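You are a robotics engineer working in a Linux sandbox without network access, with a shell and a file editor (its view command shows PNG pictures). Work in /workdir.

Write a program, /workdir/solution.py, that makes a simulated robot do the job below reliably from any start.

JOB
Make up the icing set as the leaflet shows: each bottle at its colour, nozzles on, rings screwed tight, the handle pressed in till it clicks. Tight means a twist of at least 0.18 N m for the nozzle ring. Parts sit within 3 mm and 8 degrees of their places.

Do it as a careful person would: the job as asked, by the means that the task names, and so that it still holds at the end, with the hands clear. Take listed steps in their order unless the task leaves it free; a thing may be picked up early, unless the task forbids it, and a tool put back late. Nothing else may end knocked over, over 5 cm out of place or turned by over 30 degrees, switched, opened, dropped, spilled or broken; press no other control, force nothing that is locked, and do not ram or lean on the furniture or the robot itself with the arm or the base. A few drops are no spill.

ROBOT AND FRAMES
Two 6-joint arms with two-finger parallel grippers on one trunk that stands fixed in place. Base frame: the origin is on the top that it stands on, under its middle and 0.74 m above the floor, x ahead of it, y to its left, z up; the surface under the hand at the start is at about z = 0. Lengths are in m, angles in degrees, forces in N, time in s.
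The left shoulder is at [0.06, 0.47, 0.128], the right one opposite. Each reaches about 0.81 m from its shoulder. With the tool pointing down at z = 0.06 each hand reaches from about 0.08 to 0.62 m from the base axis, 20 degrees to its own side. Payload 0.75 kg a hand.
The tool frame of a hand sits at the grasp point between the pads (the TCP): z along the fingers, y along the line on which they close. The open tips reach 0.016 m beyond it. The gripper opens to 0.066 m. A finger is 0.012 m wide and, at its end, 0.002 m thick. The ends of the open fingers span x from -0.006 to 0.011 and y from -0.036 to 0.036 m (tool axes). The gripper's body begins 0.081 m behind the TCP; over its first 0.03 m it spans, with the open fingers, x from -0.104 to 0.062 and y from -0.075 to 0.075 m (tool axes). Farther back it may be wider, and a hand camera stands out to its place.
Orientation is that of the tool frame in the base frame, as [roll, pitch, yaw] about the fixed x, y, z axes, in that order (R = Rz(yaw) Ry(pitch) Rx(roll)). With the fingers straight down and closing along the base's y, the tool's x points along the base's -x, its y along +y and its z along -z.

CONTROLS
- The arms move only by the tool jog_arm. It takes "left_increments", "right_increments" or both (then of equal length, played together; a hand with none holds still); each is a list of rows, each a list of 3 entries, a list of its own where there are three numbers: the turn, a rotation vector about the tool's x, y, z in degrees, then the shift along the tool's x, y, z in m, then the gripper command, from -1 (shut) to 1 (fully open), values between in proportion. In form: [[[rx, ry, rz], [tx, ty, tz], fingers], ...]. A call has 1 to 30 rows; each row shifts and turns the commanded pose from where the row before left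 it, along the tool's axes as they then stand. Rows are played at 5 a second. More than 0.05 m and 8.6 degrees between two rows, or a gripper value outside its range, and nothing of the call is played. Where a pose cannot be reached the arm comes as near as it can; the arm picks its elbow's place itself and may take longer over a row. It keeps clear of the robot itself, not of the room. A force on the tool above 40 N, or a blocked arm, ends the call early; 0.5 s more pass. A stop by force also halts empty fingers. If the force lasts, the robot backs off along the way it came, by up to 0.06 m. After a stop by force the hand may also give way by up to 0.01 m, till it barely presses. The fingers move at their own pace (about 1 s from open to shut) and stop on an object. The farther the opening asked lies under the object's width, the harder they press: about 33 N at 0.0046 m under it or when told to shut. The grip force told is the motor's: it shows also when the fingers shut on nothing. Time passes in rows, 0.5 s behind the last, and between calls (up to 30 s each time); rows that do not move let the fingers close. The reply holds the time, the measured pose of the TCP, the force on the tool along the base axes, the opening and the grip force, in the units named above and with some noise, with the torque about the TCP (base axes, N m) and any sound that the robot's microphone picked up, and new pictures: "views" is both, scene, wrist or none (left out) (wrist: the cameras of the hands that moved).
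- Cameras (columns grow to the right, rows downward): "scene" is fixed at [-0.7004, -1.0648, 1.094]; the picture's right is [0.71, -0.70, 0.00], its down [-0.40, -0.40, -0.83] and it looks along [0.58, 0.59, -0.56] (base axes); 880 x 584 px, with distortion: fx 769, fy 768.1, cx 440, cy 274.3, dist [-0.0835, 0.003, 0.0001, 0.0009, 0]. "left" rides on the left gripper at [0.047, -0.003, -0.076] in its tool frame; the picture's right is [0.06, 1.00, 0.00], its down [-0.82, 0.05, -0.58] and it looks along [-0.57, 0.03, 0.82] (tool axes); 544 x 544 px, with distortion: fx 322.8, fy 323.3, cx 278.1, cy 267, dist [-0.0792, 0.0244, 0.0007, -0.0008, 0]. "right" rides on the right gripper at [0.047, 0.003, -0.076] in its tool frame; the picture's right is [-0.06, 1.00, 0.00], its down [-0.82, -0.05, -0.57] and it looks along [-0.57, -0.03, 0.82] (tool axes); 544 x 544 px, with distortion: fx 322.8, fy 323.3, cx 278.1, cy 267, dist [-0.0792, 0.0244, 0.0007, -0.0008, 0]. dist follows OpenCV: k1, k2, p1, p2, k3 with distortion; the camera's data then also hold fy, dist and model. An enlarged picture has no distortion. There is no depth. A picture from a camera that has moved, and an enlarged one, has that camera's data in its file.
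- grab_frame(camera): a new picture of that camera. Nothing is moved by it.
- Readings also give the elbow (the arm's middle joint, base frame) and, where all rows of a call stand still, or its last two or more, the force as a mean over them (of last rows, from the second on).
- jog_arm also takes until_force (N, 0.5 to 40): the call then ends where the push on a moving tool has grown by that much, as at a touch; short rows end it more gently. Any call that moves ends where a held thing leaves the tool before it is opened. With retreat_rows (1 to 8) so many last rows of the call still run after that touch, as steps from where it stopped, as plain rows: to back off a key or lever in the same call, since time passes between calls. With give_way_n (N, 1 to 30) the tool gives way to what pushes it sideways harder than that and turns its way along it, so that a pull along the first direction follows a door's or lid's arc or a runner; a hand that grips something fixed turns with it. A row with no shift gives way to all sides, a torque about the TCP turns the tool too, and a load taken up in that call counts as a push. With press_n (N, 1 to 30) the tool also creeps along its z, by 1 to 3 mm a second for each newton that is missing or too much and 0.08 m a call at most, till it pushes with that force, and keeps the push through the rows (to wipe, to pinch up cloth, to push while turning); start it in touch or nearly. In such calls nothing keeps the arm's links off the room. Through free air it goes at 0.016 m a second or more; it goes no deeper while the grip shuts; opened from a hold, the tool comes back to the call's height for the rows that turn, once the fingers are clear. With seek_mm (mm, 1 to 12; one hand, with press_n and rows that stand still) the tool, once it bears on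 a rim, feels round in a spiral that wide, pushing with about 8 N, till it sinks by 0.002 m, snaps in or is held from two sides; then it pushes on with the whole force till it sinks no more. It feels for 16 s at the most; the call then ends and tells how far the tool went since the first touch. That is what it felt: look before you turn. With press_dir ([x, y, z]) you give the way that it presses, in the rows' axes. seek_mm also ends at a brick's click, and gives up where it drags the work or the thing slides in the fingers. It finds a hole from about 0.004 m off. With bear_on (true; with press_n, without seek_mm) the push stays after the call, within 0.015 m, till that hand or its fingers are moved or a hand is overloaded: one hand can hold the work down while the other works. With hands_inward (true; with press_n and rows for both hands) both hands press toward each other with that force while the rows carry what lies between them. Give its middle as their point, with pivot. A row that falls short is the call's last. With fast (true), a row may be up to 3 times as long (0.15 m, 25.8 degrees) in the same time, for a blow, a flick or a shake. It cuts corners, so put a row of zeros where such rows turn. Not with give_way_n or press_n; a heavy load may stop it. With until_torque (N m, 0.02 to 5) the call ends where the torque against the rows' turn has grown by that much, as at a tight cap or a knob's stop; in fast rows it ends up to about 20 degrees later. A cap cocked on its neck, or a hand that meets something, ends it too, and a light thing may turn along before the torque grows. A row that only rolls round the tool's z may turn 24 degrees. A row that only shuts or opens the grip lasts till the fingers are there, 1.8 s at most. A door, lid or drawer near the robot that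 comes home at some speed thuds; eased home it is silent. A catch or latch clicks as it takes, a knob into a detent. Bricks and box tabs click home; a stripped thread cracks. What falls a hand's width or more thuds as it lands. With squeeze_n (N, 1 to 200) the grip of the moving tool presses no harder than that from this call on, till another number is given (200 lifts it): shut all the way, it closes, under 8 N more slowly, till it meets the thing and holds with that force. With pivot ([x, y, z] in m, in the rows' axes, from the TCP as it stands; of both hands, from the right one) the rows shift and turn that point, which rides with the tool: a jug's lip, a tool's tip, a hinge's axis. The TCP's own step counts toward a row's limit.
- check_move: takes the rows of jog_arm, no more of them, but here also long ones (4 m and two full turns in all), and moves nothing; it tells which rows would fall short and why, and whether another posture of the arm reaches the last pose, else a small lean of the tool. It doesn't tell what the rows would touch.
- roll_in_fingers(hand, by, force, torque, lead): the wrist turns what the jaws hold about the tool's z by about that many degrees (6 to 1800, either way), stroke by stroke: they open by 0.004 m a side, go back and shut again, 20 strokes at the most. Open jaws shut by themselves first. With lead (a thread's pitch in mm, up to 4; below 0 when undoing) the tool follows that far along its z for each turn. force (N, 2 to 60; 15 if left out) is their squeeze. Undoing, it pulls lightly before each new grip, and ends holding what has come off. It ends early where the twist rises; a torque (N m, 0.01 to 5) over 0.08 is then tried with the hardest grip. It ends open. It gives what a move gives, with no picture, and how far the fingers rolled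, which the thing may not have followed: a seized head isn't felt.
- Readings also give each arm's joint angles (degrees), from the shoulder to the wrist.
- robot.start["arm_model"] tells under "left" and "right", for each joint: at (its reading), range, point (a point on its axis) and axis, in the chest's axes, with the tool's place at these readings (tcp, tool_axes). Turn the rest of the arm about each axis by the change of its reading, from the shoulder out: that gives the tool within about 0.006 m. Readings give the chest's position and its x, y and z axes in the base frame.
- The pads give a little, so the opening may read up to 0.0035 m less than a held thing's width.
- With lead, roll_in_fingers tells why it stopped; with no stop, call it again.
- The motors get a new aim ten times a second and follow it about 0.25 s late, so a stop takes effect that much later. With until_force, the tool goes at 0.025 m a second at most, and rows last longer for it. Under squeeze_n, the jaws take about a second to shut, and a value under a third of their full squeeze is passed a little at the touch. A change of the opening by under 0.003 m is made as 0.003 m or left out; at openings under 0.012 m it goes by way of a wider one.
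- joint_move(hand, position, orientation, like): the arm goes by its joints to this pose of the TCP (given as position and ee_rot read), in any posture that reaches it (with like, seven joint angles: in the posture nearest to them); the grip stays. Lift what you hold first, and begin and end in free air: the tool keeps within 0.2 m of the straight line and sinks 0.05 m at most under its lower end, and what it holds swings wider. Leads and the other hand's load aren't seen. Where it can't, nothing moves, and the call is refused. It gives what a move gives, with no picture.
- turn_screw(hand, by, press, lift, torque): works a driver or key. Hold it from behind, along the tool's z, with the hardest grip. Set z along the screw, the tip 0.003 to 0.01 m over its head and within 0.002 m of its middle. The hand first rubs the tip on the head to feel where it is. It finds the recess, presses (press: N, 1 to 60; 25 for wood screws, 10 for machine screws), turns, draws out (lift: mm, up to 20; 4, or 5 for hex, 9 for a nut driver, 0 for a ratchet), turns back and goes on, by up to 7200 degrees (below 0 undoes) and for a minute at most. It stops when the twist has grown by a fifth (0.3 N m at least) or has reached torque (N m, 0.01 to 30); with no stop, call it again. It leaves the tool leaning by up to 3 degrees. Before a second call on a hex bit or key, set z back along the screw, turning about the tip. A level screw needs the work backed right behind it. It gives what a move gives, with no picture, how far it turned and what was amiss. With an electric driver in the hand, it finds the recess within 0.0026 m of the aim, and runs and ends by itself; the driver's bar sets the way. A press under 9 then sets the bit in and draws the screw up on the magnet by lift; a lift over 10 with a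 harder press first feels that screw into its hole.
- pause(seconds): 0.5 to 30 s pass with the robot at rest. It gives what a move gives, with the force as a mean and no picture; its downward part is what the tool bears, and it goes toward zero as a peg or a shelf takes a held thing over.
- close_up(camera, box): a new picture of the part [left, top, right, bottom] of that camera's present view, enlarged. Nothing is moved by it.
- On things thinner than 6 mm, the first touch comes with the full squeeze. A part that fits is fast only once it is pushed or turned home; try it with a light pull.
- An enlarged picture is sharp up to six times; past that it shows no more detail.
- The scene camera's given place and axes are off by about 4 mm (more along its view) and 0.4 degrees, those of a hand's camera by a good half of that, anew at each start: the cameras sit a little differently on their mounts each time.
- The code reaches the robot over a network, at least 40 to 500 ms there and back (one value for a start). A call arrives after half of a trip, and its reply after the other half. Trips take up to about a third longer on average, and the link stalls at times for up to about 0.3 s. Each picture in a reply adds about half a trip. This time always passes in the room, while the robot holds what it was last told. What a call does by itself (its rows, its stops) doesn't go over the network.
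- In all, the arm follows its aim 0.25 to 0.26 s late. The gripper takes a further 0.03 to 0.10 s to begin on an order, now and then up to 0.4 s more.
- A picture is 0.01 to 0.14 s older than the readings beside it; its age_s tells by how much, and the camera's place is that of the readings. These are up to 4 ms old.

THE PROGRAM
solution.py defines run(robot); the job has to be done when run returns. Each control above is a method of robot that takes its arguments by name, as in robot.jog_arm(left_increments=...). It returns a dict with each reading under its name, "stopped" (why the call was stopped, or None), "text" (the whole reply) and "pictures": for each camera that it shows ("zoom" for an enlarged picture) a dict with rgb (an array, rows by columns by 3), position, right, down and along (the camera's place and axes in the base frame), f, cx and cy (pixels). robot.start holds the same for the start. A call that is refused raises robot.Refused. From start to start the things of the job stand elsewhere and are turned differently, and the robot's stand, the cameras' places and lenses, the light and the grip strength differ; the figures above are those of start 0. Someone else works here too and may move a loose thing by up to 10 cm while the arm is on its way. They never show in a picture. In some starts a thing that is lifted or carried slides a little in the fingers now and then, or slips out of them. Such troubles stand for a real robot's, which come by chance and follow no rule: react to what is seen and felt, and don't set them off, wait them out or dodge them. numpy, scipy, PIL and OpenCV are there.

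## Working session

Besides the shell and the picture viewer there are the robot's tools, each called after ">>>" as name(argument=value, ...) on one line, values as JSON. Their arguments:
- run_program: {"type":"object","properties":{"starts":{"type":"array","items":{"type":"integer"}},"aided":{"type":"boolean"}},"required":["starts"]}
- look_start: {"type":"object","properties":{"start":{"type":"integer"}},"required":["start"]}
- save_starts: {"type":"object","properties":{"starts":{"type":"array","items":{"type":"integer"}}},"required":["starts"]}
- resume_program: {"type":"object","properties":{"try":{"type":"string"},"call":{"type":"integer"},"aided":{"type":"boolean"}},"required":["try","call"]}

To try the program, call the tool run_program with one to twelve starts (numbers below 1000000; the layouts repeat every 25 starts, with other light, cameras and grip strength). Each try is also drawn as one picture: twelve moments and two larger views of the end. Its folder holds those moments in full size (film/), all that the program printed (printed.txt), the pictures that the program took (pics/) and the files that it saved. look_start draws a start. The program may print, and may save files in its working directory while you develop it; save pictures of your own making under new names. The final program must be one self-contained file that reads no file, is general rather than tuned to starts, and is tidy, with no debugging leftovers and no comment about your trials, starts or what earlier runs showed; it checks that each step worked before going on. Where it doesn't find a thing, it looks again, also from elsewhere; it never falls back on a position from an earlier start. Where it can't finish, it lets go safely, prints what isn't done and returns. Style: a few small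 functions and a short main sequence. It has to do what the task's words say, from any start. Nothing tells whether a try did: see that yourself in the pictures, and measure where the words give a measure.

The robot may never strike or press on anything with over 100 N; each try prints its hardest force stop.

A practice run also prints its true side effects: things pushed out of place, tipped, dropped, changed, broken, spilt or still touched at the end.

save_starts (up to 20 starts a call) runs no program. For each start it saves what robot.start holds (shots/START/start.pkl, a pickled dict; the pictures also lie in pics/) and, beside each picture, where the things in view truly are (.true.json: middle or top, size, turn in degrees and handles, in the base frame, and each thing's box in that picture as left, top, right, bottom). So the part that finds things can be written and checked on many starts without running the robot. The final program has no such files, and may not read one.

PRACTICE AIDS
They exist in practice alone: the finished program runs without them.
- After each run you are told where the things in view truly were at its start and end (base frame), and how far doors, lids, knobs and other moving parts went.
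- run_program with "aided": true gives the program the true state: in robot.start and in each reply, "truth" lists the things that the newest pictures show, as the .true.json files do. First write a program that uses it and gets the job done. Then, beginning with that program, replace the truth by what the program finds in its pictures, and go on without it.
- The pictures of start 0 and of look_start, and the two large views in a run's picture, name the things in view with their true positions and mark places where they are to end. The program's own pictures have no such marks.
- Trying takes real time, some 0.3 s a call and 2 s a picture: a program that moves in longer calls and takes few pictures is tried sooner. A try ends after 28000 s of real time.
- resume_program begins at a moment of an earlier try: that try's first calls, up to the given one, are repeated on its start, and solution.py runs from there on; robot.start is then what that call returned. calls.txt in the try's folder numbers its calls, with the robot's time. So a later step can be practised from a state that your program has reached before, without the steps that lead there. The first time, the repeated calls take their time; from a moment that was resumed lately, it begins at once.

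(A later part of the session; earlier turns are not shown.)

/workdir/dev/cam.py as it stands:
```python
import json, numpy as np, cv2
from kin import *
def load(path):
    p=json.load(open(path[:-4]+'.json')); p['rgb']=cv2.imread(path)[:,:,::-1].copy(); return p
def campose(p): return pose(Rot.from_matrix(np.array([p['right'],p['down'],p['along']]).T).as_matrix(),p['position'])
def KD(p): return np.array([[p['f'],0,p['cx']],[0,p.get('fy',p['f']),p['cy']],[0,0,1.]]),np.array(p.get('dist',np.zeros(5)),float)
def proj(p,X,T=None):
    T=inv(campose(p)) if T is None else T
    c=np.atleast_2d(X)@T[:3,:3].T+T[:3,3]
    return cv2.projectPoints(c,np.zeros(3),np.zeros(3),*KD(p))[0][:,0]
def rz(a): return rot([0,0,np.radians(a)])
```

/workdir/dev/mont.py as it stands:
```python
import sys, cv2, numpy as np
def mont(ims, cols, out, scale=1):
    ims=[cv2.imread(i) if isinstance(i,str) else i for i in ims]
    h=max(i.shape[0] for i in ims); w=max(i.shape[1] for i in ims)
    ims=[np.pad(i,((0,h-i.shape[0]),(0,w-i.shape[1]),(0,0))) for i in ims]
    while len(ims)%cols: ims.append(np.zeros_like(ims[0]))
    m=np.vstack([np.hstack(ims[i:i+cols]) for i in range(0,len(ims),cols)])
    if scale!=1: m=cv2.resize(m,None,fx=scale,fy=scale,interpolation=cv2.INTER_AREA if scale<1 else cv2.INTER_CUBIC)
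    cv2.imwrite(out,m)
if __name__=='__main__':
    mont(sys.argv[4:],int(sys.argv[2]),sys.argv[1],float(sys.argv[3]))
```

>>> run_program(starts=[12,37], aided=true)

```text
start 12: the program crashed; ended at 73 s after 39 calls; force stops 0; side effects: none; picture: runs/007_start12/film.png
truly, at the start (base frame, m): icing caddy middle [0.296, -0.035, 0.031], turned -93.0 degrees; pink icing bottle middle [0.43, -0.379, 0.049], turned 94.0 degrees; star nozzle middle [0.219, 0.11, 0.016], turned -154.0 degrees; yellow icing bottle middle [0.449, 0.105, 0.049], turned -75.0 degrees; star nozzle middle [0.164, 0.262, 0.016], turned 36.0 degrees; blue icing bottle middle [0.439, -0.203, 0.049], turned -34.0 degrees; star nozzle middle [0.319, 0.137, 0.016], turned 11.0 degrees; green icing bottle middle [0.454, 0.28, 0.049], turned -144.0 degrees; star nozzle middle [0.248, 0.207, 0.016], turned 82.0 degrees; nozzle ring middle [0.107, -0.171, 0.009], turned 138.0 degrees; nozzle ring middle [0.168, -0.241, 0.009], turned -60.0 degrees; nozzle ring middle [0.247, -0.215, 0.009], turned 42.0 degrees; nozzle ring middle [0.355, -0.29, 0.009], turned 171.0 degrees; caddy handle middle [0.376, 0.288, 0.012], turned -147.0 degrees; handle block middle [0.28, 0.29, 0.014], turned -90.0 degrees; icing set leaflet middle [0.642, -0.045, 0.133], turned -93.0 degrees
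truly, at the end (base frame, m): icing caddy middle [0.296, -0.035, 0.031], turned -93.0 degrees; pink icing bottle middle [0.43, -0.379, 0.049], turned 94.0 degrees; star nozzle middle [0.219, 0.11, 0.016], turned -154.0 degrees; yellow icing bottle middle [0.449, 0.105, 0.049], turned -75.0 degrees; star nozzle middle [0.164, 0.262, 0.016], turned 36.0 degrees; blue icing bottle middle [0.439, -0.203, 0.049], turned -34.0 degrees; star nozzle middle [0.319, 0.137, 0.016], turned 11.0 degrees; green icing bottle middle [0.454, 0.28, 0.049], turned -144.0 degrees; star nozzle middle [0.248, 0.207, 0.016], turned 82.0 degrees; nozzle ring middle [0.107, -0.171, 0.009], turned 138.0 degrees; nozzle ring middle [0.168, -0.241, 0.009], turned -60.0 degrees; nozzle ring middle [0.247, -0.215, 0.009], turned 42.0 degrees; nozzle ring middle [0.355, -0.29, 0.009], turned 171.0 degrees; caddy handle middle [0.376, 0.288, 0.012], turned -147.0 degrees; handle block middle [0.28, 0.29, 0.014], turned -90.0 degrees; icing set leaflet middle [0.642, -0.045, 0.133], turned -93.0 degrees
Traceback (most recent call last):
  File "solution.py", line 67, in run
    A.move(T,views='wrist',tag='rand')
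    ~~~~~~^^^^^^^^^^^^^^^^^^^^^^^^^^^^
  File "solution.py", line 54, in move
    return s.jog(P+[T]*hold,**o)
           ~~~~~^^^^^^^^^^^^^^^^
  File "solution.py", line 45, in jog
    s.r=s.robot.jog_arm(**{s.h+'_increments':rows[:30]},**(o if len(rows)<=30 else {})); rows=rows[30:]
        ~~~~~~~~~~~~~~~^^^^^^^^^^^^^^^^^^^^^^^^^^^^^^^^^^^^^^^^^^^^^^^^^^^^^^^^^^^^^^^^
Refused: row 1 steps farther than a row can; nothing moved

start 37: the program crashed; ended at 76 s after 40 calls; force stops 0; side effects: none; picture: runs/007_start37/film.png
truly, at the start (base frame, m): icing caddy middle [0.296, -0.035, 0.031], turned -93.0 degrees; pink icing bottle middle [0.43, -0.379, 0.049], turned 94.0 degrees; star nozzle middle [0.219, 0.11, 0.016], turned -154.0 degrees; yellow icing bottle middle [0.449, 0.105, 0.049], turned -75.0 degrees; star nozzle middle [0.164, 0.262, 0.016], turned 36.0 degrees; blue icing bottle middle [0.439, -0.203, 0.049], turned -34.0 degrees; star nozzle middle [0.319, 0.137, 0.016], turned 11.0 degrees; green icing bottle middle [0.454, 0.28, 0.049], turned -144.0 degrees; star nozzle middle [0.248, 0.207, 0.016], turned 82.0 degrees; nozzle ring middle [0.107, -0.171, 0.009], turned 138.0 degrees; nozzle ring middle [0.168, -0.241, 0.009], turned -60.0 degrees; nozzle ring middle [0.247, -0.215, 0.009], turned 42.0 degrees; nozzle ring middle [0.355, -0.29, 0.009], turned 171.0 degrees; caddy handle middle [0.376, 0.288, 0.012], turned -147.0 degrees; handle block middle [0.28, 0.29, 0.014], turned -90.0 degrees; icing set leaflet middle [0.642, -0.045, 0.133], turned -93.0 degrees
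truly, at the end (base frame, m): icing caddy middle [0.296, -0.035, 0.031], turned -93.0 degrees; pink icing bottle middle [0.43, -0.379, 0.049], turned 94.0 degrees; star nozzle middle [0.219, 0.11, 0.016], turned -154.0 degrees; yellow icing bottle middle [0.416, 0.12, 0.029], turned -116.0 degrees; star nozzle middle [0.164, 0.262, 0.016], turned 36.0 degrees; blue icing bottle middle [0.439, -0.203, 0.049], turned -34.0 degrees; star nozzle middle [0.319, 0.137, 0.016], turned 11.0 degrees; green icing bottle middle [0.454, 0.28, 0.049], turned -144.0 degrees; star nozzle middle [0.248, 0.207, 0.016], turned 82.0 degrees; nozzle ring middle [0.107, -0.171, 0.009], turned 138.0 degrees; nozzle ring middle [0.168, -0.241, 0.009], turned -60.0 degrees; nozzle ring middle [0.247, -0.215, 0.009], turned 42.0 degrees; nozzle ring middle [0.355, -0.29, 0.009], turned 171.0 degrees; caddy handle middle [0.376, 0.288, 0.012], turned -147.0 degrees; handle block middle [0.28, 0.29, 0.014], turned -90.0 degrees; icing set leaflet middle [0.642, -0.045, 0.133], turned -93.0 degrees
Traceback (most recent call last):
  File "solution.py", line 67, in run
    A.move(T,views='wrist',tag='rand')
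    ~~~~~~^^^^^^^^^^^^^^^^^^^^^^^^^^^^
  File "solution.py", line 54, in move
    return s.jog(P+[T]*hold,**o)
           ~~~~~^^^^^^^^^^^^^^^^
  File "solution.py", line 45, in jog
    s.r=s.robot.jog_arm(**{s.h+'_increments':rows[:30]},**(o if len(rows)<=30 else {})); rows=rows[30:]
        ~~~~~~~~~~~~~~~^^^^^^^^^^^^^^^^^^^^^^^^^^^^^^^^^^^^^^^^^^^^^^^^^^^^^^^^^^^^^^^^
Refused: row 1 steps farther than a row can; nothing moved
```

```bash
cd /workdir; ls runs; P=$(ls -d runs/*start12|tail -1)/pics; Z=($(ls $P/*left.png)); python3 dev/mont.py dev/m.png 3 1 ${Z[1]} ${Z[2]} ${Z[3]} ${Z[30]} ${Z[31]} ${Z[32]}
```

```text
003_start9
004_start9
005_start1
006_start0
007_start12
007_start37
```

View /workdir/dev/m.png

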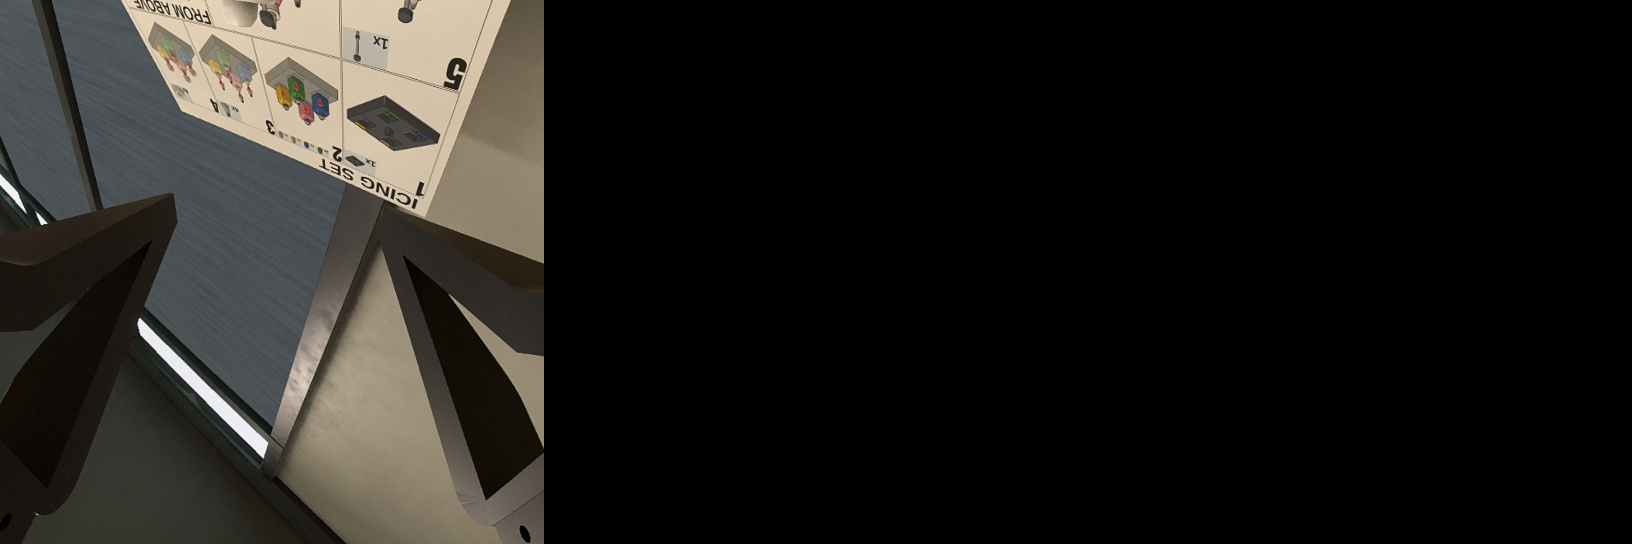

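```bash
cd /workdir; ls runs/007_start12/pics | tr '\n' ' '; cat runs/007_start12/calls.txt | tr '\n' ';'
```

```text
000_left.json 000_left.png 000_right.json 000_right.png 000_scene.json 000_scene.png 048_left.json 048_left.png 1 2.4 s jog_arm;2 9.1 s jog_arm;3 11.5 s jog_arm;4 18.1 s jog_arm;5 21.0 s jog_arm;6 21.8 s jog_arm;7 22.7 s jog_arm;8 23.4 s jog_arm;9 24.2 s jog_arm;10 30.8 s jog_arm;11 33.2 s jog_arm;12 34.5 s jog_arm;13 41.1 s jog_arm;14 42.5 s jog_arm;15 43.3 s jog_arm;16 44.0 s jog_arm;17 44.8 s jog_arm;18 45.6 s jog_arm;19 46.4 s jog_arm;20 47.1 s jog_arm;21 47.9 s jog_arm;22 48.7 s jog_arm;23 49.5 s jog_arm;24 50.2 s jog_arm;25 52.8 s jog_arm;26 54.6 s jog_arm;27 61.1 s jog_arm;28 64.5 s jog_arm;29 65.3 s jog_arm;30 66.3 s jog_arm;31 67.0 s jog_arm;32 67.8 s jog_arm;33 68.6 s jog_arm;34 69.4 s jog_arm;35 70.1 s jog_arm;36 70.9 s jog_arm;37 71.7 s jog_arm;38 72.5 s jog_arm;
```

View /workdir/runs/007_start12/film.png

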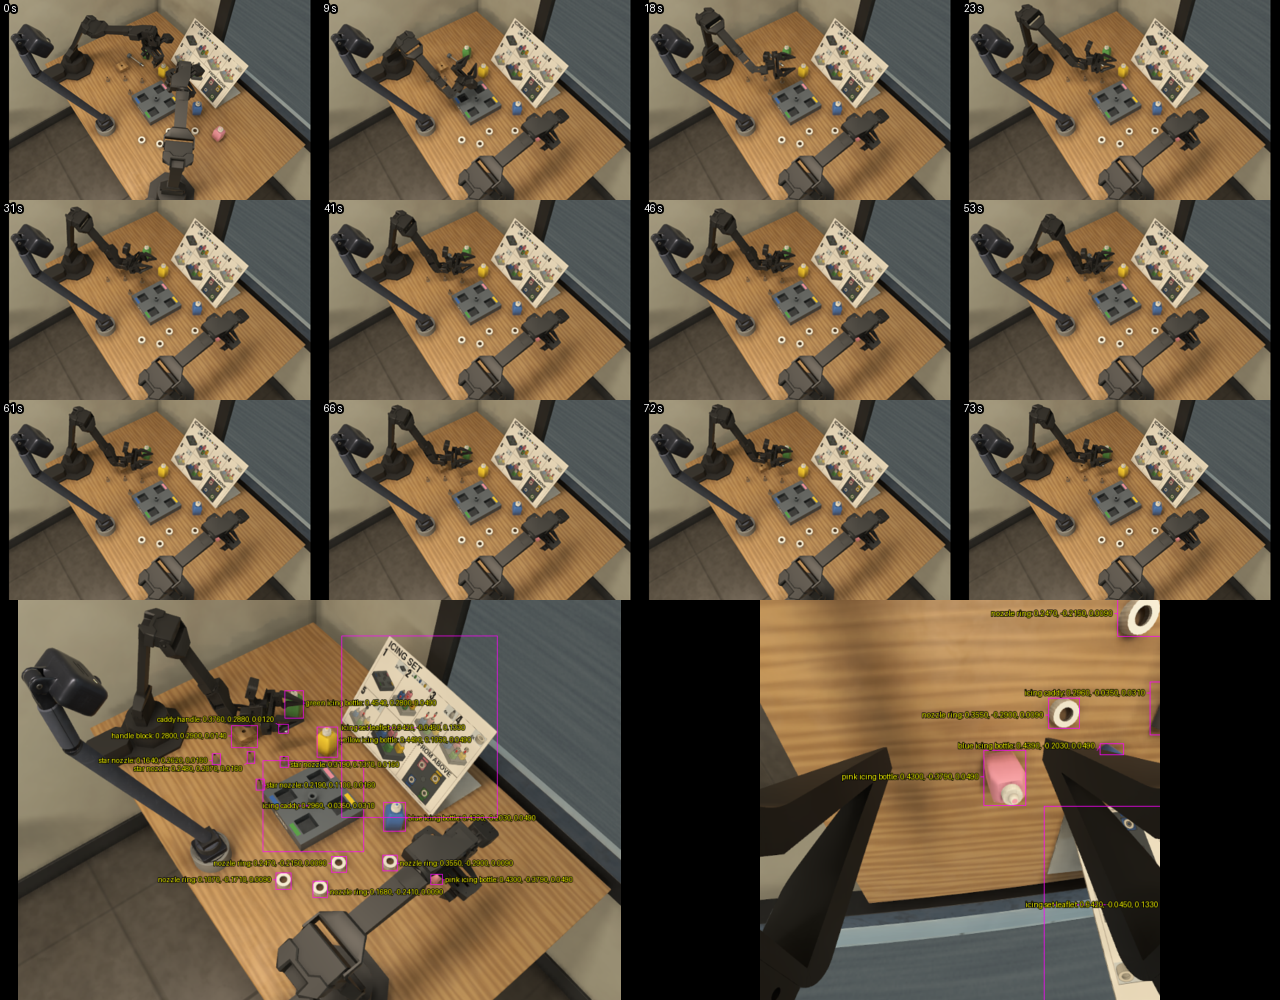

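```bash
cd /workdir; cat > dev/truth.py <<'E'
import json
def things(s):
    T=json.load(open(f'/workdir/shots/{s%25}/pics/000_scene.true.json'))['things']
    return T
E
cat > dev/a4.py <<'E'
import sys; sys.path.insert(0,'dev')
from cam import *; from truth import *
np.set_printoptions(precision=0,suppress=True,linewidth=200)
S=np.array([[.06,.47],[.06,-.47]])
for s in range(25):
    T=things(s); c=[t for t in T if t['name']=='icing caddy'][0]
    P=np.array([[-.052,.052],[.052,.052],[-.052,-.052],[.052,-.052],[0,0]])@rz(c['yaw'])[:2,:2].T+c['centre'][:2]
    D=np.linalg.norm(P[:,None]-S,axis=2)*1000
    far=lambda n,k:[int(1000*f(np.linalg.norm(np.array(t['centre'][:2])-S[k]) for t in T if any(m in t['name'] for m in n))) for f in(min,max)]
    print(s,'L',D[:,0],'R',D[:,1],'worst near',int(D[:4].min(1).max()),'bottles',np.array([D[0,1],D[1,0],D[2,1],D[3,0]]),'noz',far(['star'],0),'ring',far(['ring'],1),'bot',far(['yel','gre'],0),far(['blu','pin'],1),'h',far(['caddy han'],0)[0])
E
python3 dev/a4.py | tr -d '.'
```

```text
0 L [515 588 598 662 588] R [537 570 436 476 502] worst near 569 bottles [537 588 436 662] noz [355, 435] ring [250, 402] bot [390, 450] [397, 441] h 224
1 L [630 714 571 662 642] R [534 451 484 390 462] worst near 533 bottles [534 714 484 662] noz [390, 559] ring [181, 306] bot [504, 602] [353, 401] h 391
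2 L [560 648 507 603 577] R [580 497 529 436 508] worst near 559 bottles [580 648 529 603] noz [378, 426] ring [255, 415] bot [384, 467] [348, 443] h 296
3 L [474 379 521 437 450] R [482 586 492 594 536] worst near 491 bottles [482 379 492 437] noz [185, 316] ring [177, 372] bot [279, 333] [348, 443] h 176
4 L [492 579 438 534 508] R [649 566 598 506 578] worst near 565 bottles [649 579 598 534] noz [261, 363] ring [253, 433] bot [419, 431] [400, 475] h 272
5 L [497 565 584 643 570] R [577 623 482 536 552] worst near 565 bottles [577 565 482 643] noz [266, 420] ring [221, 368] bot [481, 515] [455, 475] h 279
6 L [456 515 549 599 527] R [555 590 455 497 522] worst near 514 bottles [555 515 455 599] noz [298, 392] ring [217, 363] bot [365, 417] [307, 406] h 249
7 L [546 634 494 591 564] R [615 536 557 469 542] worst near 545 bottles [615 634 557 591] noz [293, 471] ring [269, 383] bot [455, 455] [415, 466] h 333
8 L [606 543 533 459 533] R [482 458 581 562 518] worst near 532 bottles [482 543 581 459] noz [263, 394] ring [276, 373] bot [368, 444] [399, 453] h 315
9 L [654 553 642 538 594] R [357 423 447 502 429] worst near 501 bottles [357 553 447 538] noz [349, 484] ring [149, 307] bot [461, 602] [409, 475] h 264
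10 L [489 577 437 534 506] R [602 511 564 466 533] worst near 511 bottles [602 577 564 534] noz [305, 468] ring [222, 401] bot [389, 391] [346, 398] h 218
11 L [493 577 434 528 505] R [673 590 620 529 601] worst near 577 bottles [673 577 620 528] noz [264, 473] ring [262, 420] bot [401, 453] [410, 491] h 225
12 L [541 628 488 583 557] R [565 475 524 426 495] worst near 540 bottles [565 628 524 583] noz [232, 421] ring [253, 345] bot [437, 533] [381, 463] h 364
13 L [456 539 395 488 467] R [670 579 630 532 601] worst near 538 bottles [670 539 630 488] noz [217, 371] ring [388, 498] bot [374, 387] [338, 514] h 205
14 L [482 563 419 511 491] R [665 576 621 525 595] worst near 563 bottles [665 563 621 511] noz [187, 386] ring [351, 464] bot [391, 449] [435, 531] h 280
15 L [559 647 507 603 577] R [574 490 524 431 502] worst near 558 bottles [574 647 524 603] noz [385, 500] ring [185, 375] bot [411, 518] [366, 408] h 267
16 L [516 592 445 531 518] R [629 535 596 496 562] worst near 535 bottles [629 592 596 531] noz [200, 358] ring [160, 385] bot [377, 420] [424, 432] h 279
17 L [365 448 306 402 377] R [708 611 680 578 642] worst near 448 bottles [708 448 680 402] noz [125, 394] ring [285, 483] bot [335, 373] [433, 548] h 208
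18 L [424 504 360 451 432] R [695 601 660 560 627] worst near 504 bottles [695 504 660 451] noz [217, 346] ring [347, 472] bot [315, 388] [333, 490] h 171
19 L [482 563 419 511 491] R [665 576 621 525 595] worst near 563 bottles [665 563 621 511] noz [218, 378] ring [320, 416] bot [386, 434] [463, 531] h 210
20 L [316 364 415 453 383] R [659 691 559 596 624] worst near 452 bottles [659 364 559 453] noz [135, 340] ring [332, 473] bot [315, 424] [357, 485] h 290
21 L [489 552 579 634 561] R [592 645 501 563 573] worst near 562 bottles [592 552 501 634] noz [222, 463] ring [321, 444] bot [379, 454] [409, 433] h 309
22 L [511 417 560 476 488] R [485 585 523 617 550] worst near 522 bottles [485 417 523 476] noz [302, 355] ring [189, 376] bot [341, 379] [333, 397] h 184
23 L [490 578 439 535 508] R [533 431 523 419 473] worst near 490 bottles [533 578 523 535] noz [261, 377] ring [137, 352] bot [373, 439] [224, 408] h 336
24 L [547 645 519 622 581] R [533 456 476 387 460] worst near 532 bottles [533 645 476 622] noz [305, 467] ring [206, 357] bot [371, 444] [408, 589] h 162
```

```bash
cd /workdir
cat > dev/kin.py <<'E'
import numpy as np
from scipy.spatial.transform import Rotation as Rot
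def rot(v): return Rot.from_rotvec(v).as_matrix()
def rotvec(R): return Rot.from_matrix(R).as_rotvec()
def pose(R=None,p=(0,0,0)):
    T=np.eye(4); T[:3,3]=p
    if R is not None: T[:3,:3]=R
    return T
inv=np.linalg.inv
def read_pose(r,h): return pose(Rot.from_euler('xyz',r[h+'_ee_rot'],degrees=True).as_matrix(),r[h+'_position'])
class Kin:
    def __init__(s,start,h):
        m=start['arm_model'][h]; P=np.array([m['point'][1],m['point'][3],m['point'][5],m['tcp']])
        s.S=P[0]+start['chest position']; s.L=np.linalg.norm(np.diff(P,axis=0),axis=1)
    def fk(s,q):
        A=rot([0,0,q[0]]); U=A@rot([0,q[1],0]); F=U@rot([0,q[2],0]); R=F@Rot.from_euler('ZYZ',q[3:]).as_matrix()
        return pose(R,s.S+s.L@np.array([U[:,2],F[:,2],R[:,2]]))
    def ik(s,T):
        w=T[:3,3]-s.L[2]*T[:3,2]-s.S; a,b=s.L[:2]
        e=np.arccos(np.clip((w@w-a*a-b*b)/(2*a*b),-1,1)); az=np.arctan2(w[1],w[0])
        u=np.arctan2(np.hypot(*w[:2]),w[2])-np.arctan2(b*np.sin(e),a+b*np.cos(e))
        return np.r_[az,u,e,Rot.from_matrix((rot([0,0,az])@rot([0,u+e,0])).T@T[:3,:3]).as_euler('ZYZ')]
    def ok(s,T):
        q=np.degrees(s.ik(T)); return q[1]<78 and 18<q[2]<160 and abs(q[3])<100 and 15<q[4]<122 and abs(q[5])<170
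E
cat > dev/base0.py <<'E'
import time, pickle, cv2
E
cat dev/kin.py >> dev/base0.py; cat >> dev/base0.py <<'E'
DOWN=np.diag([-1.,1,-1])
def rz(a): return rot([0,0,np.radians(a)])
def down(p,yaw=0,lean=0): return pose(rz(yaw)@rot([0,-np.radians(lean),0])@DOWN,p)
LOG=[]
class Arm:
    def __init__(s,robot,h):
        s.robot=robot;s.h=h;s.K=Kin(robot.start,h);s.r=robot.start;s.cmd=read_pose(s.r,h);s.g=1
    def T(s): return read_pose(s.r,s.h)
    def jog(s,poses,tag='',**o):
        rows=[]
        for T in poses:
            D=inv(s.cmd)@T; rows.append([np.degrees(rotvec(D[:3,:3])).tolist(),D[:3,3].tolist(),s.g]); s.cmd=T
        while rows:
            s.r=s.robot.jog_arm(**{s.h+'_increments':rows[:30]},**(o if len(rows)<=30 else {})); rows=rows[30:]
        LOG.append(dict(tag=tag,h=s.h,cmd=s.cmd,r=s.r))
        return s.r
    def move(s,T,step=.035,hold=1,**o):
        q0=s.K.ik(s.cmd); q1=s.K.ik(T)
        n=int(max(np.linalg.norm(T[:3,3]-s.cmd[:3,3])/step,np.degrees(np.abs(q1-q0).max())/6,np.degrees(np.linalg.norm(rotvec(T[:3,:3].T@s.cmd[:3,:3])))/6))+1
        P=[pose(s.K.fk(q0+(q1-q0)*t)[:3,:3],s.cmd[:3,3]*(1-t)+T[:3,3]*t) for t in np.arange(1,n+1)/n]
        return s.jog(P+[T]*hold,**o)
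E
cp dev/base0.py solution.py; cat >> solution.py <<'E'
def run(robot):
    t0=time.time()
    c=np.array([t for t in robot.start['truth'] if t['name']=='icing caddy'][0]['centre'])
    L,R=Arm(robot,'left'),Arm(robot,'right')
    R.move(down([.3,-.45,.25]))
    rng=np.random.default_rng(1)
    for A,sg in((L,1),(R,-1)):
        n=0
        while n<20:
            yaw=rng.uniform(-130,130)-sg*50; lean=rng.uniform(-30,35) ; d=rng.uniform(.22,.4)
            T=down([0,0,0],yaw,lean); Rm=T[:3,:3]
            T[:3,3]=c+np.r_[rng.uniform(-.06,.02),rng.uniform(-.05,.05)+sg*.04,0]-Rm@np.array([-.45,0,.89])*d-Rm@np.array([.047,0,-.076])
            if T[2,3]<.16 or not .15<T[0,3]<.4 or not A.K.ok(T) or not .12<(T[:3,3]-.2*T[:3,2])[0]<.42: continue
            n+=1
            A.move(T,views='wrist',tag='rand')
            if np.linalg.norm(A.T()[:3,3]-T[:3,3])>.02: print('off',A.r['text']); return
        T=down([c[0]-.08,c[1]+sg*.08,.17],-sg*45)
        for d in ([0,0,.03],[0,0,-.02],[.03,0,0],[-.03,0,0],[0,.03,0],[0,-.03,0]):
            A.move(pose(None,d)@T); A.move(T,step=.01,views='wrist',tag='back')
        for a in (15,-15):
            A.move(T@pose(rz(a))); A.move(T,views='wrist',tag='back')
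        for g in (0,-1,1):
            A.g=g; A.jog([T]*5,views='wrist',tag='grip')
        A.move(down([.3,sg*.45,.25]))
    pickle.dump((robot.start,LOG),open('log.pkl','wb'))
    print(time.time()-t0,[l['r']['stopped'] for l in LOG if l['r']['stopped']])
E
```

```text
(no output)
```

>>> run_program(starts=[12,37], aided=true)

```text
start 12: the program ran to its end; ended at 203 s after 85 calls; force stops 0; side effects: none; picture: runs/008_start12/film.png
truly, at the start (base frame, m): icing caddy middle [0.296, -0.035, 0.031], turned -93.0 degrees; pink icing bottle middle [0.43, -0.379, 0.049], turned 94.0 degrees; star nozzle middle [0.219, 0.11, 0.016], turned -154.0 degrees; yellow icing bottle middle [0.449, 0.105, 0.049], turned -75.0 degrees; star nozzle middle [0.164, 0.262, 0.016], turned 36.0 degrees; blue icing bottle middle [0.439, -0.203, 0.049], turned -34.0 degrees; star nozzle middle [0.319, 0.137, 0.016], turned 11.0 degrees; green icing bottle middle [0.454, 0.28, 0.049], turned -144.0 degrees; star nozzle middle [0.248, 0.207, 0.016], turned 82.0 degrees; nozzle ring middle [0.107, -0.171, 0.009], turned 138.0 degrees; nozzle ring middle [0.168, -0.241, 0.009], turned -60.0 degrees; nozzle ring middle [0.247, -0.215, 0.009], turned 42.0 degrees; nozzle ring middle [0.355, -0.29, 0.009], turned 171.0 degrees; caddy handle middle [0.376, 0.288, 0.012], turned -147.0 degrees; handle block middle [0.28, 0.29, 0.014], turned -90.0 degrees; icing set leaflet middle [0.642, -0.045, 0.133], turned -93.0 degrees
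truly, at the end (base frame, m): icing caddy middle [0.296, -0.035, 0.031], turned -93.0 degrees; pink icing bottle middle [0.43, -0.379, 0.049], turned 94.0 degrees; star nozzle middle [0.219, 0.11, 0.016], turned -154.0 degrees; yellow icing bottle middle [0.449, 0.105, 0.049], turned -75.0 degrees; star nozzle middle [0.164, 0.262, 0.016], turned 36.0 degrees; blue icing bottle middle [0.439, -0.203, 0.049], turned -34.0 degrees; star nozzle middle [0.319, 0.137, 0.016], turned 11.0 degrees; green icing bottle middle [0.454, 0.28, 0.049], turned -144.0 degrees; star nozzle middle [0.248, 0.207, 0.016], turned 82.0 degrees; nozzle ring middle [0.107, -0.171, 0.009], turned 138.0 degrees; nozzle ring middle [0.168, -0.241, 0.009], turned -60.0 degrees; nozzle ring middle [0.247, -0.215, 0.009], turned 42.0 degrees; nozzle ring middle [0.355, -0.29, 0.009], turned 171.0 degrees; caddy handle middle [0.376, 0.288, 0.012], turned -147.0 degrees; handle block middle [0.28, 0.29, 0.014], turned -90.0 degrees
170.88297724723816 []

start 37: the program ran to its end; ended at 222 s after 85 calls; force stops 0; side effects: none; picture: runs/008_start37/film.png
truly, at the start (base frame, m): icing caddy middle [0.296, -0.035, 0.031], turned -93.0 degrees; pink icing bottle middle [0.43, -0.379, 0.049], turned 94.0 degrees; star nozzle middle [0.219, 0.11, 0.016], turned -154.0 degrees; yellow icing bottle middle [0.449, 0.105, 0.049], turned -75.0 degrees; star nozzle middle [0.164, 0.262, 0.016], turned 36.0 degrees; blue icing bottle middle [0.439, -0.203, 0.049], turned -34.0 degrees; star nozzle middle [0.319, 0.137, 0.016], turned 11.0 degrees; green icing bottle middle [0.454, 0.28, 0.049], turned -144.0 degrees; star nozzle middle [0.248, 0.207, 0.016],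 turned 82.0 degrees; nozzle ring middle [0.107, -0.171, 0.009], turned 138.0 degrees; nozzle ring middle [0.168, -0.241, 0.009], turned -60.0 degrees; nozzle ring middle [0.247, -0.215, 0.009], turned 42.0 degrees; nozzle ring middle [0.355, -0.29, 0.009], turned 171.0 degrees; caddy handle middle [0.376, 0.288, 0.012], turned -147.0 degrees; handle block middle [0.28, 0.29, 0.014], turned -90.0 degrees; icing set leaflet middle [0.642, -0.045, 0.133], turned -93.0 degrees
truly, at the end (base frame, m): icing caddy middle [0.296, -0.035, 0.031], turned -93.0 degrees; pink icing bottle middle [0.43, -0.379, 0.049], turned 94.0 degrees; star nozzle middle [0.219, 0.11, 0.016], turned -154.0 degrees; yellow icing bottle middle [0.449, 0.105, 0.049], turned -75.0 degrees; star nozzle middle [0.164, 0.262, 0.016], turned 36.0 degrees; blue icing bottle middle [0.439, -0.203, 0.049], turned -34.0 degrees; star nozzle middle [0.319, 0.137, 0.016], turned 11.0 degrees; green icing bottle middle [0.454, 0.28, 0.049], turned -144.0 degrees; star nozzle middle [0.248, 0.207, 0.016], turned 82.0 degrees; nozzle ring middle [0.107, -0.171, 0.009], turned 138.0 degrees; nozzle ring middle [0.168, -0.241, 0.009], turned -60.0 degrees; nozzle ring middle [0.247, -0.215, 0.009], turned 42.0 degrees; nozzle ring middle [0.355, -0.29, 0.009], turned 171.0 degrees; caddy handle middle [0.376, 0.288, 0.012], turned -147.0 degrees; handle block middle [0.28, 0.29, 0.014], turned -90.0 degrees
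177.70357394218445 []
```

```bash
cd /workdir; ls -la runs/008*/; rm dev/m.png; P=$(ls -d runs/*start12|tail -1)/pics; Z=($(ls $P/*left.png)); python3 dev/mont.py dev/m.png 3 1 ${Z[1]} ${Z[2]} ${Z[3]} ${Z[29]} ${Z[30]} ${Z[31]}
```

```text
runs/008_start12/:
total 58800
drwxr-xr-x  4 agent agent     4096 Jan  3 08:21 .
drwxr-xr-x 10 agent agent     4096 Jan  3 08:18 ..
-rw-r--r--  1 agent agent     1563 Jan  1  1970 calls.txt
drwxr-xr-x  2 agent agent     4096 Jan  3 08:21 film
-rw-r--r--  1 agent agent  1437414 Jan  1  1970 film.png
-rw-r--r--  1 agent agent 58744584 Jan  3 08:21 log.pkl
drwxr-xr-x  2 agent agent     4096 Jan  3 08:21 pics
-rw-r--r--  1 agent agent       22 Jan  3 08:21 printed.txt
-rw-r--r--  1 agent agent     3833 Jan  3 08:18 solution.py

runs/008_start37/:
total 58780
drwxr-xr-x  4 agent agent     4096 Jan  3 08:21 .
drwxr-xr-x 10 agent agent     4096 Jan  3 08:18 ..
-rw-r--r--  1 agent agent     1566 Jan  1  1970 calls.txt
drwxr-xr-x  2 agent agent     4096 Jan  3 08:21 film
-rw-r--r--  1 agent agent  1412793 Jan  1  1970 film.png
-rw-r--r--  1 agent agent 58745029 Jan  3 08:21 log.pkl
drwxr-xr-x  2 agent agent     4096 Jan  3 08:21 pics
-rw-r--r--  1 agent agent       22 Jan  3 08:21 printed.txt
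-rw-r--r--  1 agent agent     3833 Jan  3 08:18 solution.py
```

View /workdir/dev/m.png

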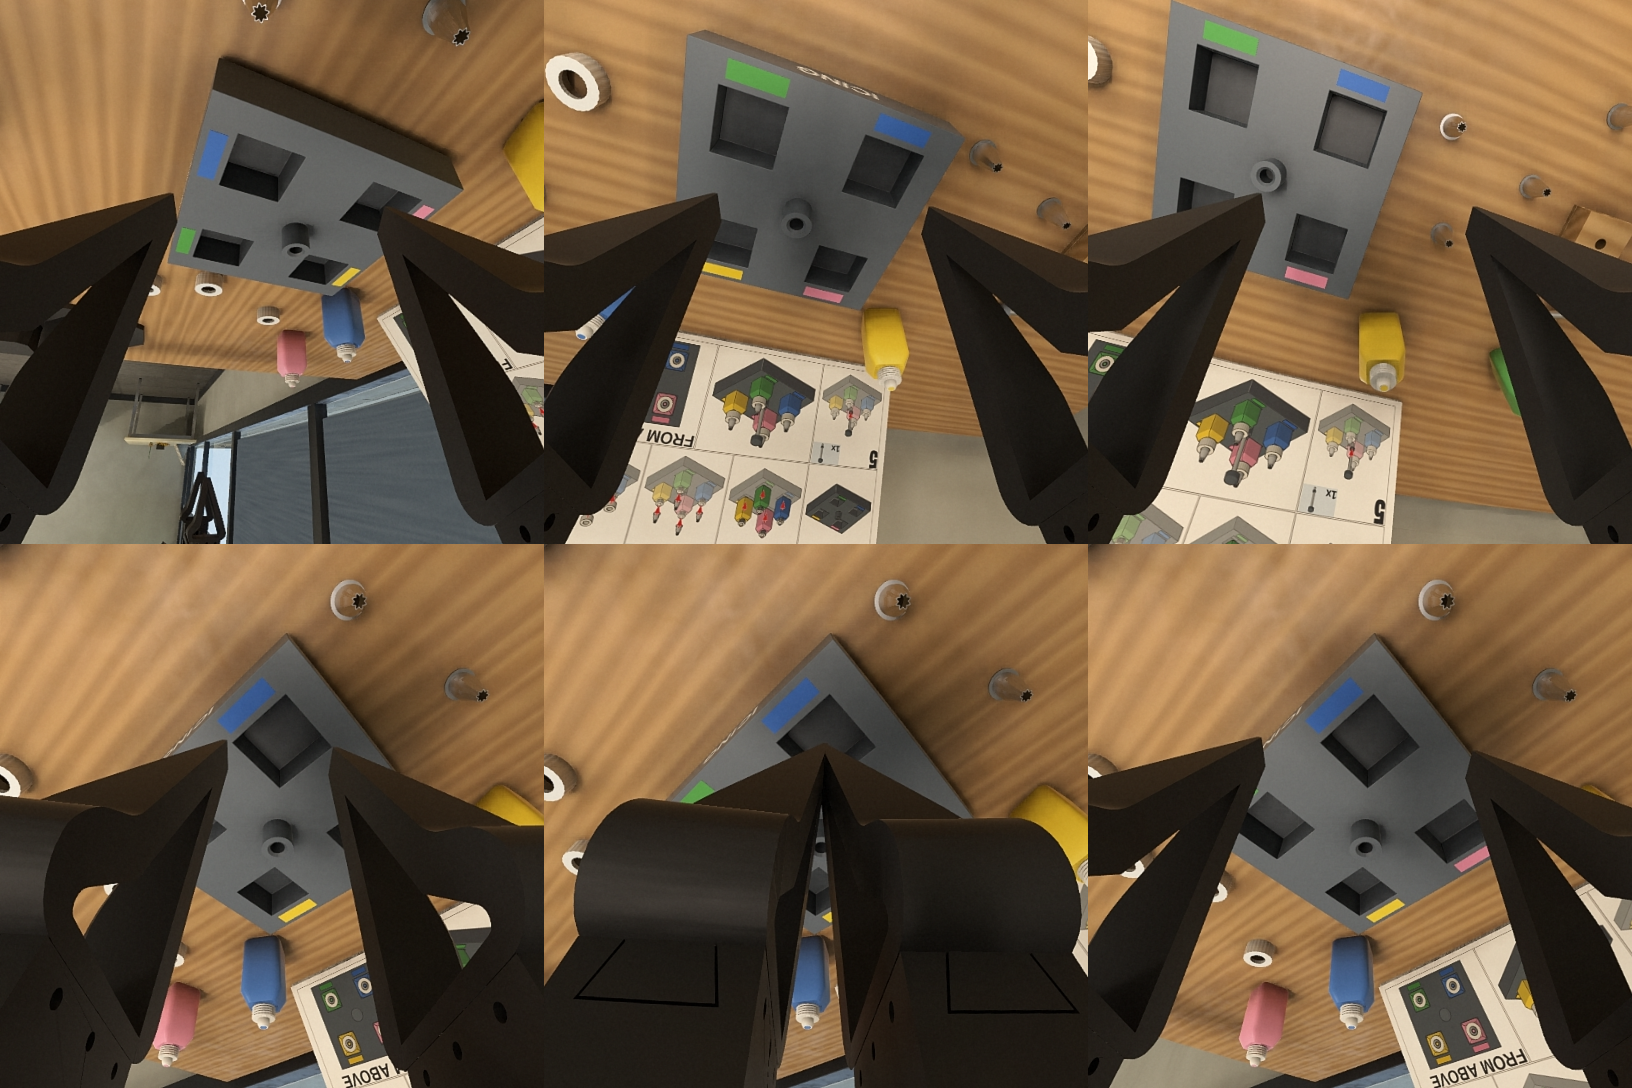

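```bash
cd /workdir; cat > dev/vis0.py <<'E'
import cv2, numpy as np
from kin import *
def twist(x): return pose(rot(x[3:]),x[:3])
def untwist(T): return np.r_[T[:3,3],rotvec(T[:3,:3])]
def apply(T,P): return np.asarray(P)@T[:3,:3].T+T[:3,3]
def unit(v): return v/np.linalg.norm(v,axis=-1,keepdims=True)
def rz(a): return rot([0,0,np.radians(a)])
def campose(p): return pose(Rot.from_matrix(np.array([p['right'],p['down'],p['along']]).T).as_matrix(),p['position'])
class View:
    def __init__(s,p,tool=None,width=None):
        s.rgb=p['rgb']; s.log=cv2.GaussianBlur(np.log(s.rgb.astype('f')+20),(0,0),.7)
        s.K=np.array([[p['f'],0,p['cx']],[0,p.get('fy',p['f']),p['cy']],[0,0,1.]]); s.dist=np.array(p.get('dist',np.zeros(5)),float)
        s.read=campose(p); s.free=np.zeros(s.rgb.shape[:2],np.uint8); s.free[3:-3,3:-3]=1
        if tool is not None:
            s.mount=inv(tool)@s.read
            for sg in (1,-1):
                F=np.array([[.009,-.002,.018],[-.008,-.002,.018],[-.018,-.002,-.06],[.02,.06,-.05],[.02,.06,-.025]])
                F[:,1]=sg*(F[:,1]+width/2); c=apply(inv(s.mount),F)
                cv2.fillConvexPoly(s.free,cv2.convexHull((c@s.K.T/c[:,2:])[:,:2].astype(np.int32)),0)
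    def project(s,c):
        x,y=c[...,0]/np.maximum(c[...,2],1e-3),c[...,1]/np.maximum(c[...,2],1e-3); r=np.minimum(x*x+y*y,2); k1,k2,p1,p2,k3=s.dist
        g=1+r*(k1+r*(k2+r*k3))
        return np.stack([x*g+2*p1*x*y+p2*(r+2*x*x),y*g+2*p2*x*y+p1*(r+2*y*y)],-1)*s.K[[0,1],[0,1]]+s.K[:2,2]
def sample(im,uv): return cv2.remap(im,uv.astype('f').reshape(-1,uv.shape[-2],2),None,cv2.INTER_LINEAR,borderMode=cv2.BORDER_REPLICATE).reshape(uv.shape[:-1]+im.shape[2:])
def rect(cx,cy,hx,hy,z,step=.004):
    C=np.array([[cx+a*hx,cy+b*hy,z] for a,b in((1,1),(-1,1),(-1,-1),(1,-1))]); out=[]
    for a,b in zip(C,np.roll(C,-1,0)):
        n=int(np.linalg.norm(b-a)/step+.5); out+=[np.r_[a+(b-a)*(i+.5)/n,unit(b-a)] for i in range(n)]
    return np.array(out)
def caddy_edges(h=.098,p=.052,w=.024,ty=.087,tx=.02,th=.006,tz=.0383,z=.038):
    return np.vstack([rect(0,0,h,h,z,.007)]+[e for a in(1,-1) for b in(1,-1) for e in(rect(a*p,b*p,w,w,z),rect(a*p,b*ty,tx,th,tz))])
CE=caddy_edges()
def outline(v,model,T):
    E=model(inv(T)[:3,3]); uv=v.project(apply(T,E[:,:3])); t=unit(v.project(apply(T,E[:,:3]+1e-4*E[:,3:6]))-uv)
    k=sample(v.free,uv)>0
    return E[k,:3],uv[k],np.c_[t[k,1],-t[k,0]]
def search(v,model,T,reach=50,turns=(-6,-3,0,3,6)):
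    sm=cv2.GaussianBlur(v.log,(0,0),1.5); gx,gy=[cv2.Sobel(sm,-1,a,1-a)*v.free[...,None]/8 for a in(1,0)]
    S=np.mgrid[-reach:reach+1:2.5,-reach:reach+1:2.5].reshape(2,-1).T; best=(-1,)
    for a in turns:
        Ta=T@pose(rz(a)); P,uv,n=outline(v,model,Ta); q=uv[None,::2]+S[:,None]; n=n[::2]
        g=np.linalg.norm(sample(gx,q)*n[:,:1]+sample(gy,q)*n[:,1:],axis=-1); sc=np.minimum(g,.06).mean(1); i=sc.argmax()
        if sc[i]>best[0]: best=(sc[i],Ta,P,uv+S[i])
    _,Ta,P,uv=best
    rays=unit(np.c_[cv2.undistortPoints(uv[:,None],v.K,v.dist)[:,0],np.ones(len(uv))])
    return pose(Rot.align_vectors(rays,unit(apply(Ta,P)))[0].as_matrix())@Ta
def edge_offsets(v,uv,n,r):
    s=np.arange(-r-1,r+1.1,.5); q=uv[:,None]+n[:,None]*s[:,None]; prof=sample(v.log,q)
    g=np.linalg.norm(prof[:,2:]-prof[:,:-2],axis=-1)*sample(v.free,q)[:,1:-1]; s=s[2:-2]
    a,b,c=g[:,:-2],g[:,1:-1],g[:,2:]
    i=(np.where((b>a)&(b>=c),np.minimum(b,.1)+.1*b,0)*np.exp(-.5*(s/r)**2)).argmax(1); k=np.arange(len(i)); a,b,c=a[k,i],b[k,i],c[k,i]
    return s[i]+.25*np.clip((c-a)/np.maximum(2*b-a-c,1e-6),-1,1),b
def fit(v,model,T0,sigma,reach=(10,10,6,4,2,2)):
    x=np.zeros(6); W=np.diag(1/np.square(sigma))
    for r in reach:
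        T=T0@twist(x); P,uv,n=outline(v,model,T); d,g=edge_offsets(v,uv,n,r)
        J=np.array([((v.project(apply(T0@twist(x+e),P))-uv)*n).sum(1) for e in np.eye(6)*1e-6]).T/1e-6
        dx=np.zeros(6)
        for c in np.geomspace(r,r/4,6):
            w=np.clip(g/.06-.3,0,1)/(1+((d-J@dx)/c)**2)**2
            H=J.T*w@J; dx=np.linalg.solve(H+W,J.T@(w*d)-W@x)
        x+=dx
    res=d-J@dx
    return T0@twist(x),H,np.mean((np.abs(res)<1)&(g>.03)),res
def draw(v,items,scale=1):
    im=cv2.resize(v.rgb[:,:,::-1],None,fx=scale,fy=scale,interpolation=cv2.INTER_CUBIC)
    cs,_=cv2.findContours(cv2.resize(v.free,None,fx=scale,fy=scale),cv2.RETR_LIST,1); cv2.drawContours(im,cs,-1,(255,0,0))
    for model,T in items:
        for u in outline(v,model,T)[1]: cv2.circle(im,tuple((((u+.5)*scale-.5)*16).astype(int)),12,(0,0,255),-1,cv2.LINE_AA,4)
    return im
E
cat > dev/a5.py <<'E'
import sys,pickle; sys.path.insert(0,'dev')
from vis0 import *; from mont import mont
np.set_printoptions(precision=1,suppress=True,linewidth=200)
C=pose(rz(-93),[.296,-.035,0]); out={}; ims=[]
for s in (12,37):
    start,log=pickle.load(open(f'runs/008_start{s}/log.pkl','rb'))
    for l in log:
        h=l['h'];r=l['r']
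        if not r.get('pictures'): continue
        tool=read_pose(r,h); v=View(r['pictures'][h],tool,r[h+'_width']); m=lambda e:CE
        T=search(v,m,inv(v.read)@C); T,H,q,res=fit(v,m,T,[.02]*3+[.1]*3)
        if l['tag']=='grip' and s==12 and h=='left' : ims.append(draw(v,[(m,T)]))
        true=C@inv(T)@inv(v.mount)
        out.setdefault((s,h),[]).append(dict(tag=l['tag'],tool=tool,cam=v.read,T=T,H=H,q=q,cmd=l['cmd'],F=r[h+'_wrist_force'],M=r[h+'_torque'],K=Kin(start,h)))
        if s==12 and h=='left': print(l['tag'],round(q,2),round(np.median(abs(res)),2),(true[:3,3]-tool[:3,3])*1000,np.degrees(rotvec(true[:3,:3]@tool[:3,:3].T)),(tool[:3,3]-l['cmd'][:3,3])*1000)
pickle.dump(out,open('dev/cal.pkl','wb')); mont(ims,3,'dev/m.png')
print({k:np.round(sorted(d['q'] for d in v)[:3],2).tolist() for k,v in out.items()})
E
python3 dev/a5.py
```

```text
rand 0.99 0.2 [-1.6  3.8 -1. ] [ 0.7 -1.4 -3.4] [ 1.7 -0.6 -2.1]
rand 1.0 0.17 [-1.7 -0.3  1.5] [ 0.7 -0.3 -3.2] [-0.5  1.1  2.4]
rand 0.99 0.15 [-0.6 -0.1  1.9] [-0.  -0.3 -3.3] [ 2.8 -2.5 -7.6]
rand 1.0 0.16 [-1.6 -1.5  2.1] [ 0.9 -0.3 -3.4] [-2.1 -0.7 -7.4]
rand 1.0 0.14 [ 0.5 -0.2  1.8] [-0.1 -1.7 -3. ] [-1.2  1.1  1.8]
rand 1.0 0.14 [-0.9  3.2  1.2] [ 0.3 -0.4 -3.4] [ 0.1 -2.1 -2.1]
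rand 1.0 0.14 [-1.6  0.9  1.9] [ 0.2 -0.4 -3.2] [-2.2  2.3  1.5]
rand 1.0 0.17 [-0.   5.   0.4] [ 0.3 -0.3 -3.5] [-1.3  0.3  5.8]
rand 1.0 0.12 [2.3 3.9 1.5] [ 0.8  0.4 -3.1] [-0.6  1.6  2.1]
rand 0.99 0.15 [-0.2  5.6 -0.2] [ 0.3 -0.2 -3.4] [ 1.3 -0.3 -3.2]
rand 1.0 0.17 [3.3 3.  1. ] [ 0.5  0.1 -3.4] [-1.7  1.9  2.3]
rand 1.0 0.13 [-0.6 -0.6  2.6] [-0.3 -0.3 -3.3] [ 1.3 -1.6 -7.6]
rand 1.0 0.14 [0.2 5.4 0.8] [ 0.3  0.4 -3.1] [-0.7 -2.8 -3. ]
rand 0.93 0.15 [-0.4  3.5  1.9] [ 0.   0.2 -3.3] [-1.2  2.2  2.7]
rand 1.0 0.15 [-0.9  2.3  2.6] [ 0.1  0.1 -3.3] [ 0.1 -3.2 -3.8]
rand 1.0 0.17 [-2.  -0.8  1.3] [ 1.  -0.4 -3.2] [-2.6  2.6  2.9]
rand 1.0 0.18 [-1.4  0.   2.2] [-0.2 -0.5 -3.4] [-0.4  1.3  2.8]
rand 0.99 0.13 [0.9 5.  0.8] [ 0.3 -0.  -3.3] [ 0.1 -2.4 -6.5]
rand 1.0 0.14 [2.9 3.1 2.1] [ 0.9  0.3 -3.2] [-3.2 -0.4  1.8]
rand 1.0 0.2 [1.1 4.3 2.2] [ 0.5  0.7 -3.1] [-0.9 -3.  -7.2]
back 1.0 0.19 [-1.4  2.6  1.7] [ 0.3 -0.1 -3.5] [ 0.5 -0.4 -4.5]
back 1.0 0.19 [-1.5  2.5  1.8] [ 0.3 -0.1 -3.5] [-0.7  1.1 -7.9]
back 1.0 0.16 [-1.5  2.5  1.9] [ 0.2 -0.1 -3.5] [ 0.8 -0.3 -6.3]
back 1.0 0.17 [-1.4  2.6  1.9] [ 0.3 -0.2 -3.5] [-2.1  1.4  1.4]
back 1.0 0.17 [-1.6  2.8  1.6] [ 0.3 -0.2 -3.5] [0. 2. 1.]
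back 0.98 0.16 [-1.6  2.6  1.9] [ 0.3 -0.2 -3.5] [-1.3 -2.4 -5.8]
back 0.99 0.17 [-1.4  2.9  1.6] [ 0.2 -0.1 -3.5] [-1.  -2.3 -5.6]
back 0.98 0.17 [-1.5  2.8  1.6] [ 0.2 -0.2 -3.5] [-1.  -2.3 -5.6]
grip 0.98 0.15 [-1.3  2.6  2.5] [ 0.3  0.  -3.5] [-1.  -2.3 -5.6]
grip 0.84 0.23 [-5.2  6.3 -3.8] [-2.  -2.3 -3.6] [-1.  -2.3 -5.6]
grip 0.98 0.16 [-1.5  2.7  1.6] [ 0.2 -0.2 -3.5] [-1.  -2.3 -5.6]
{(12, 'left'): [0.84, 0.93, 0.98], (12, 'right'): [0.93, 0.97, 0.97], (37, 'left'): [0.93, 0.95, 0.95], (37, 'right'): [0.97, 0.97, 0.97]}
```

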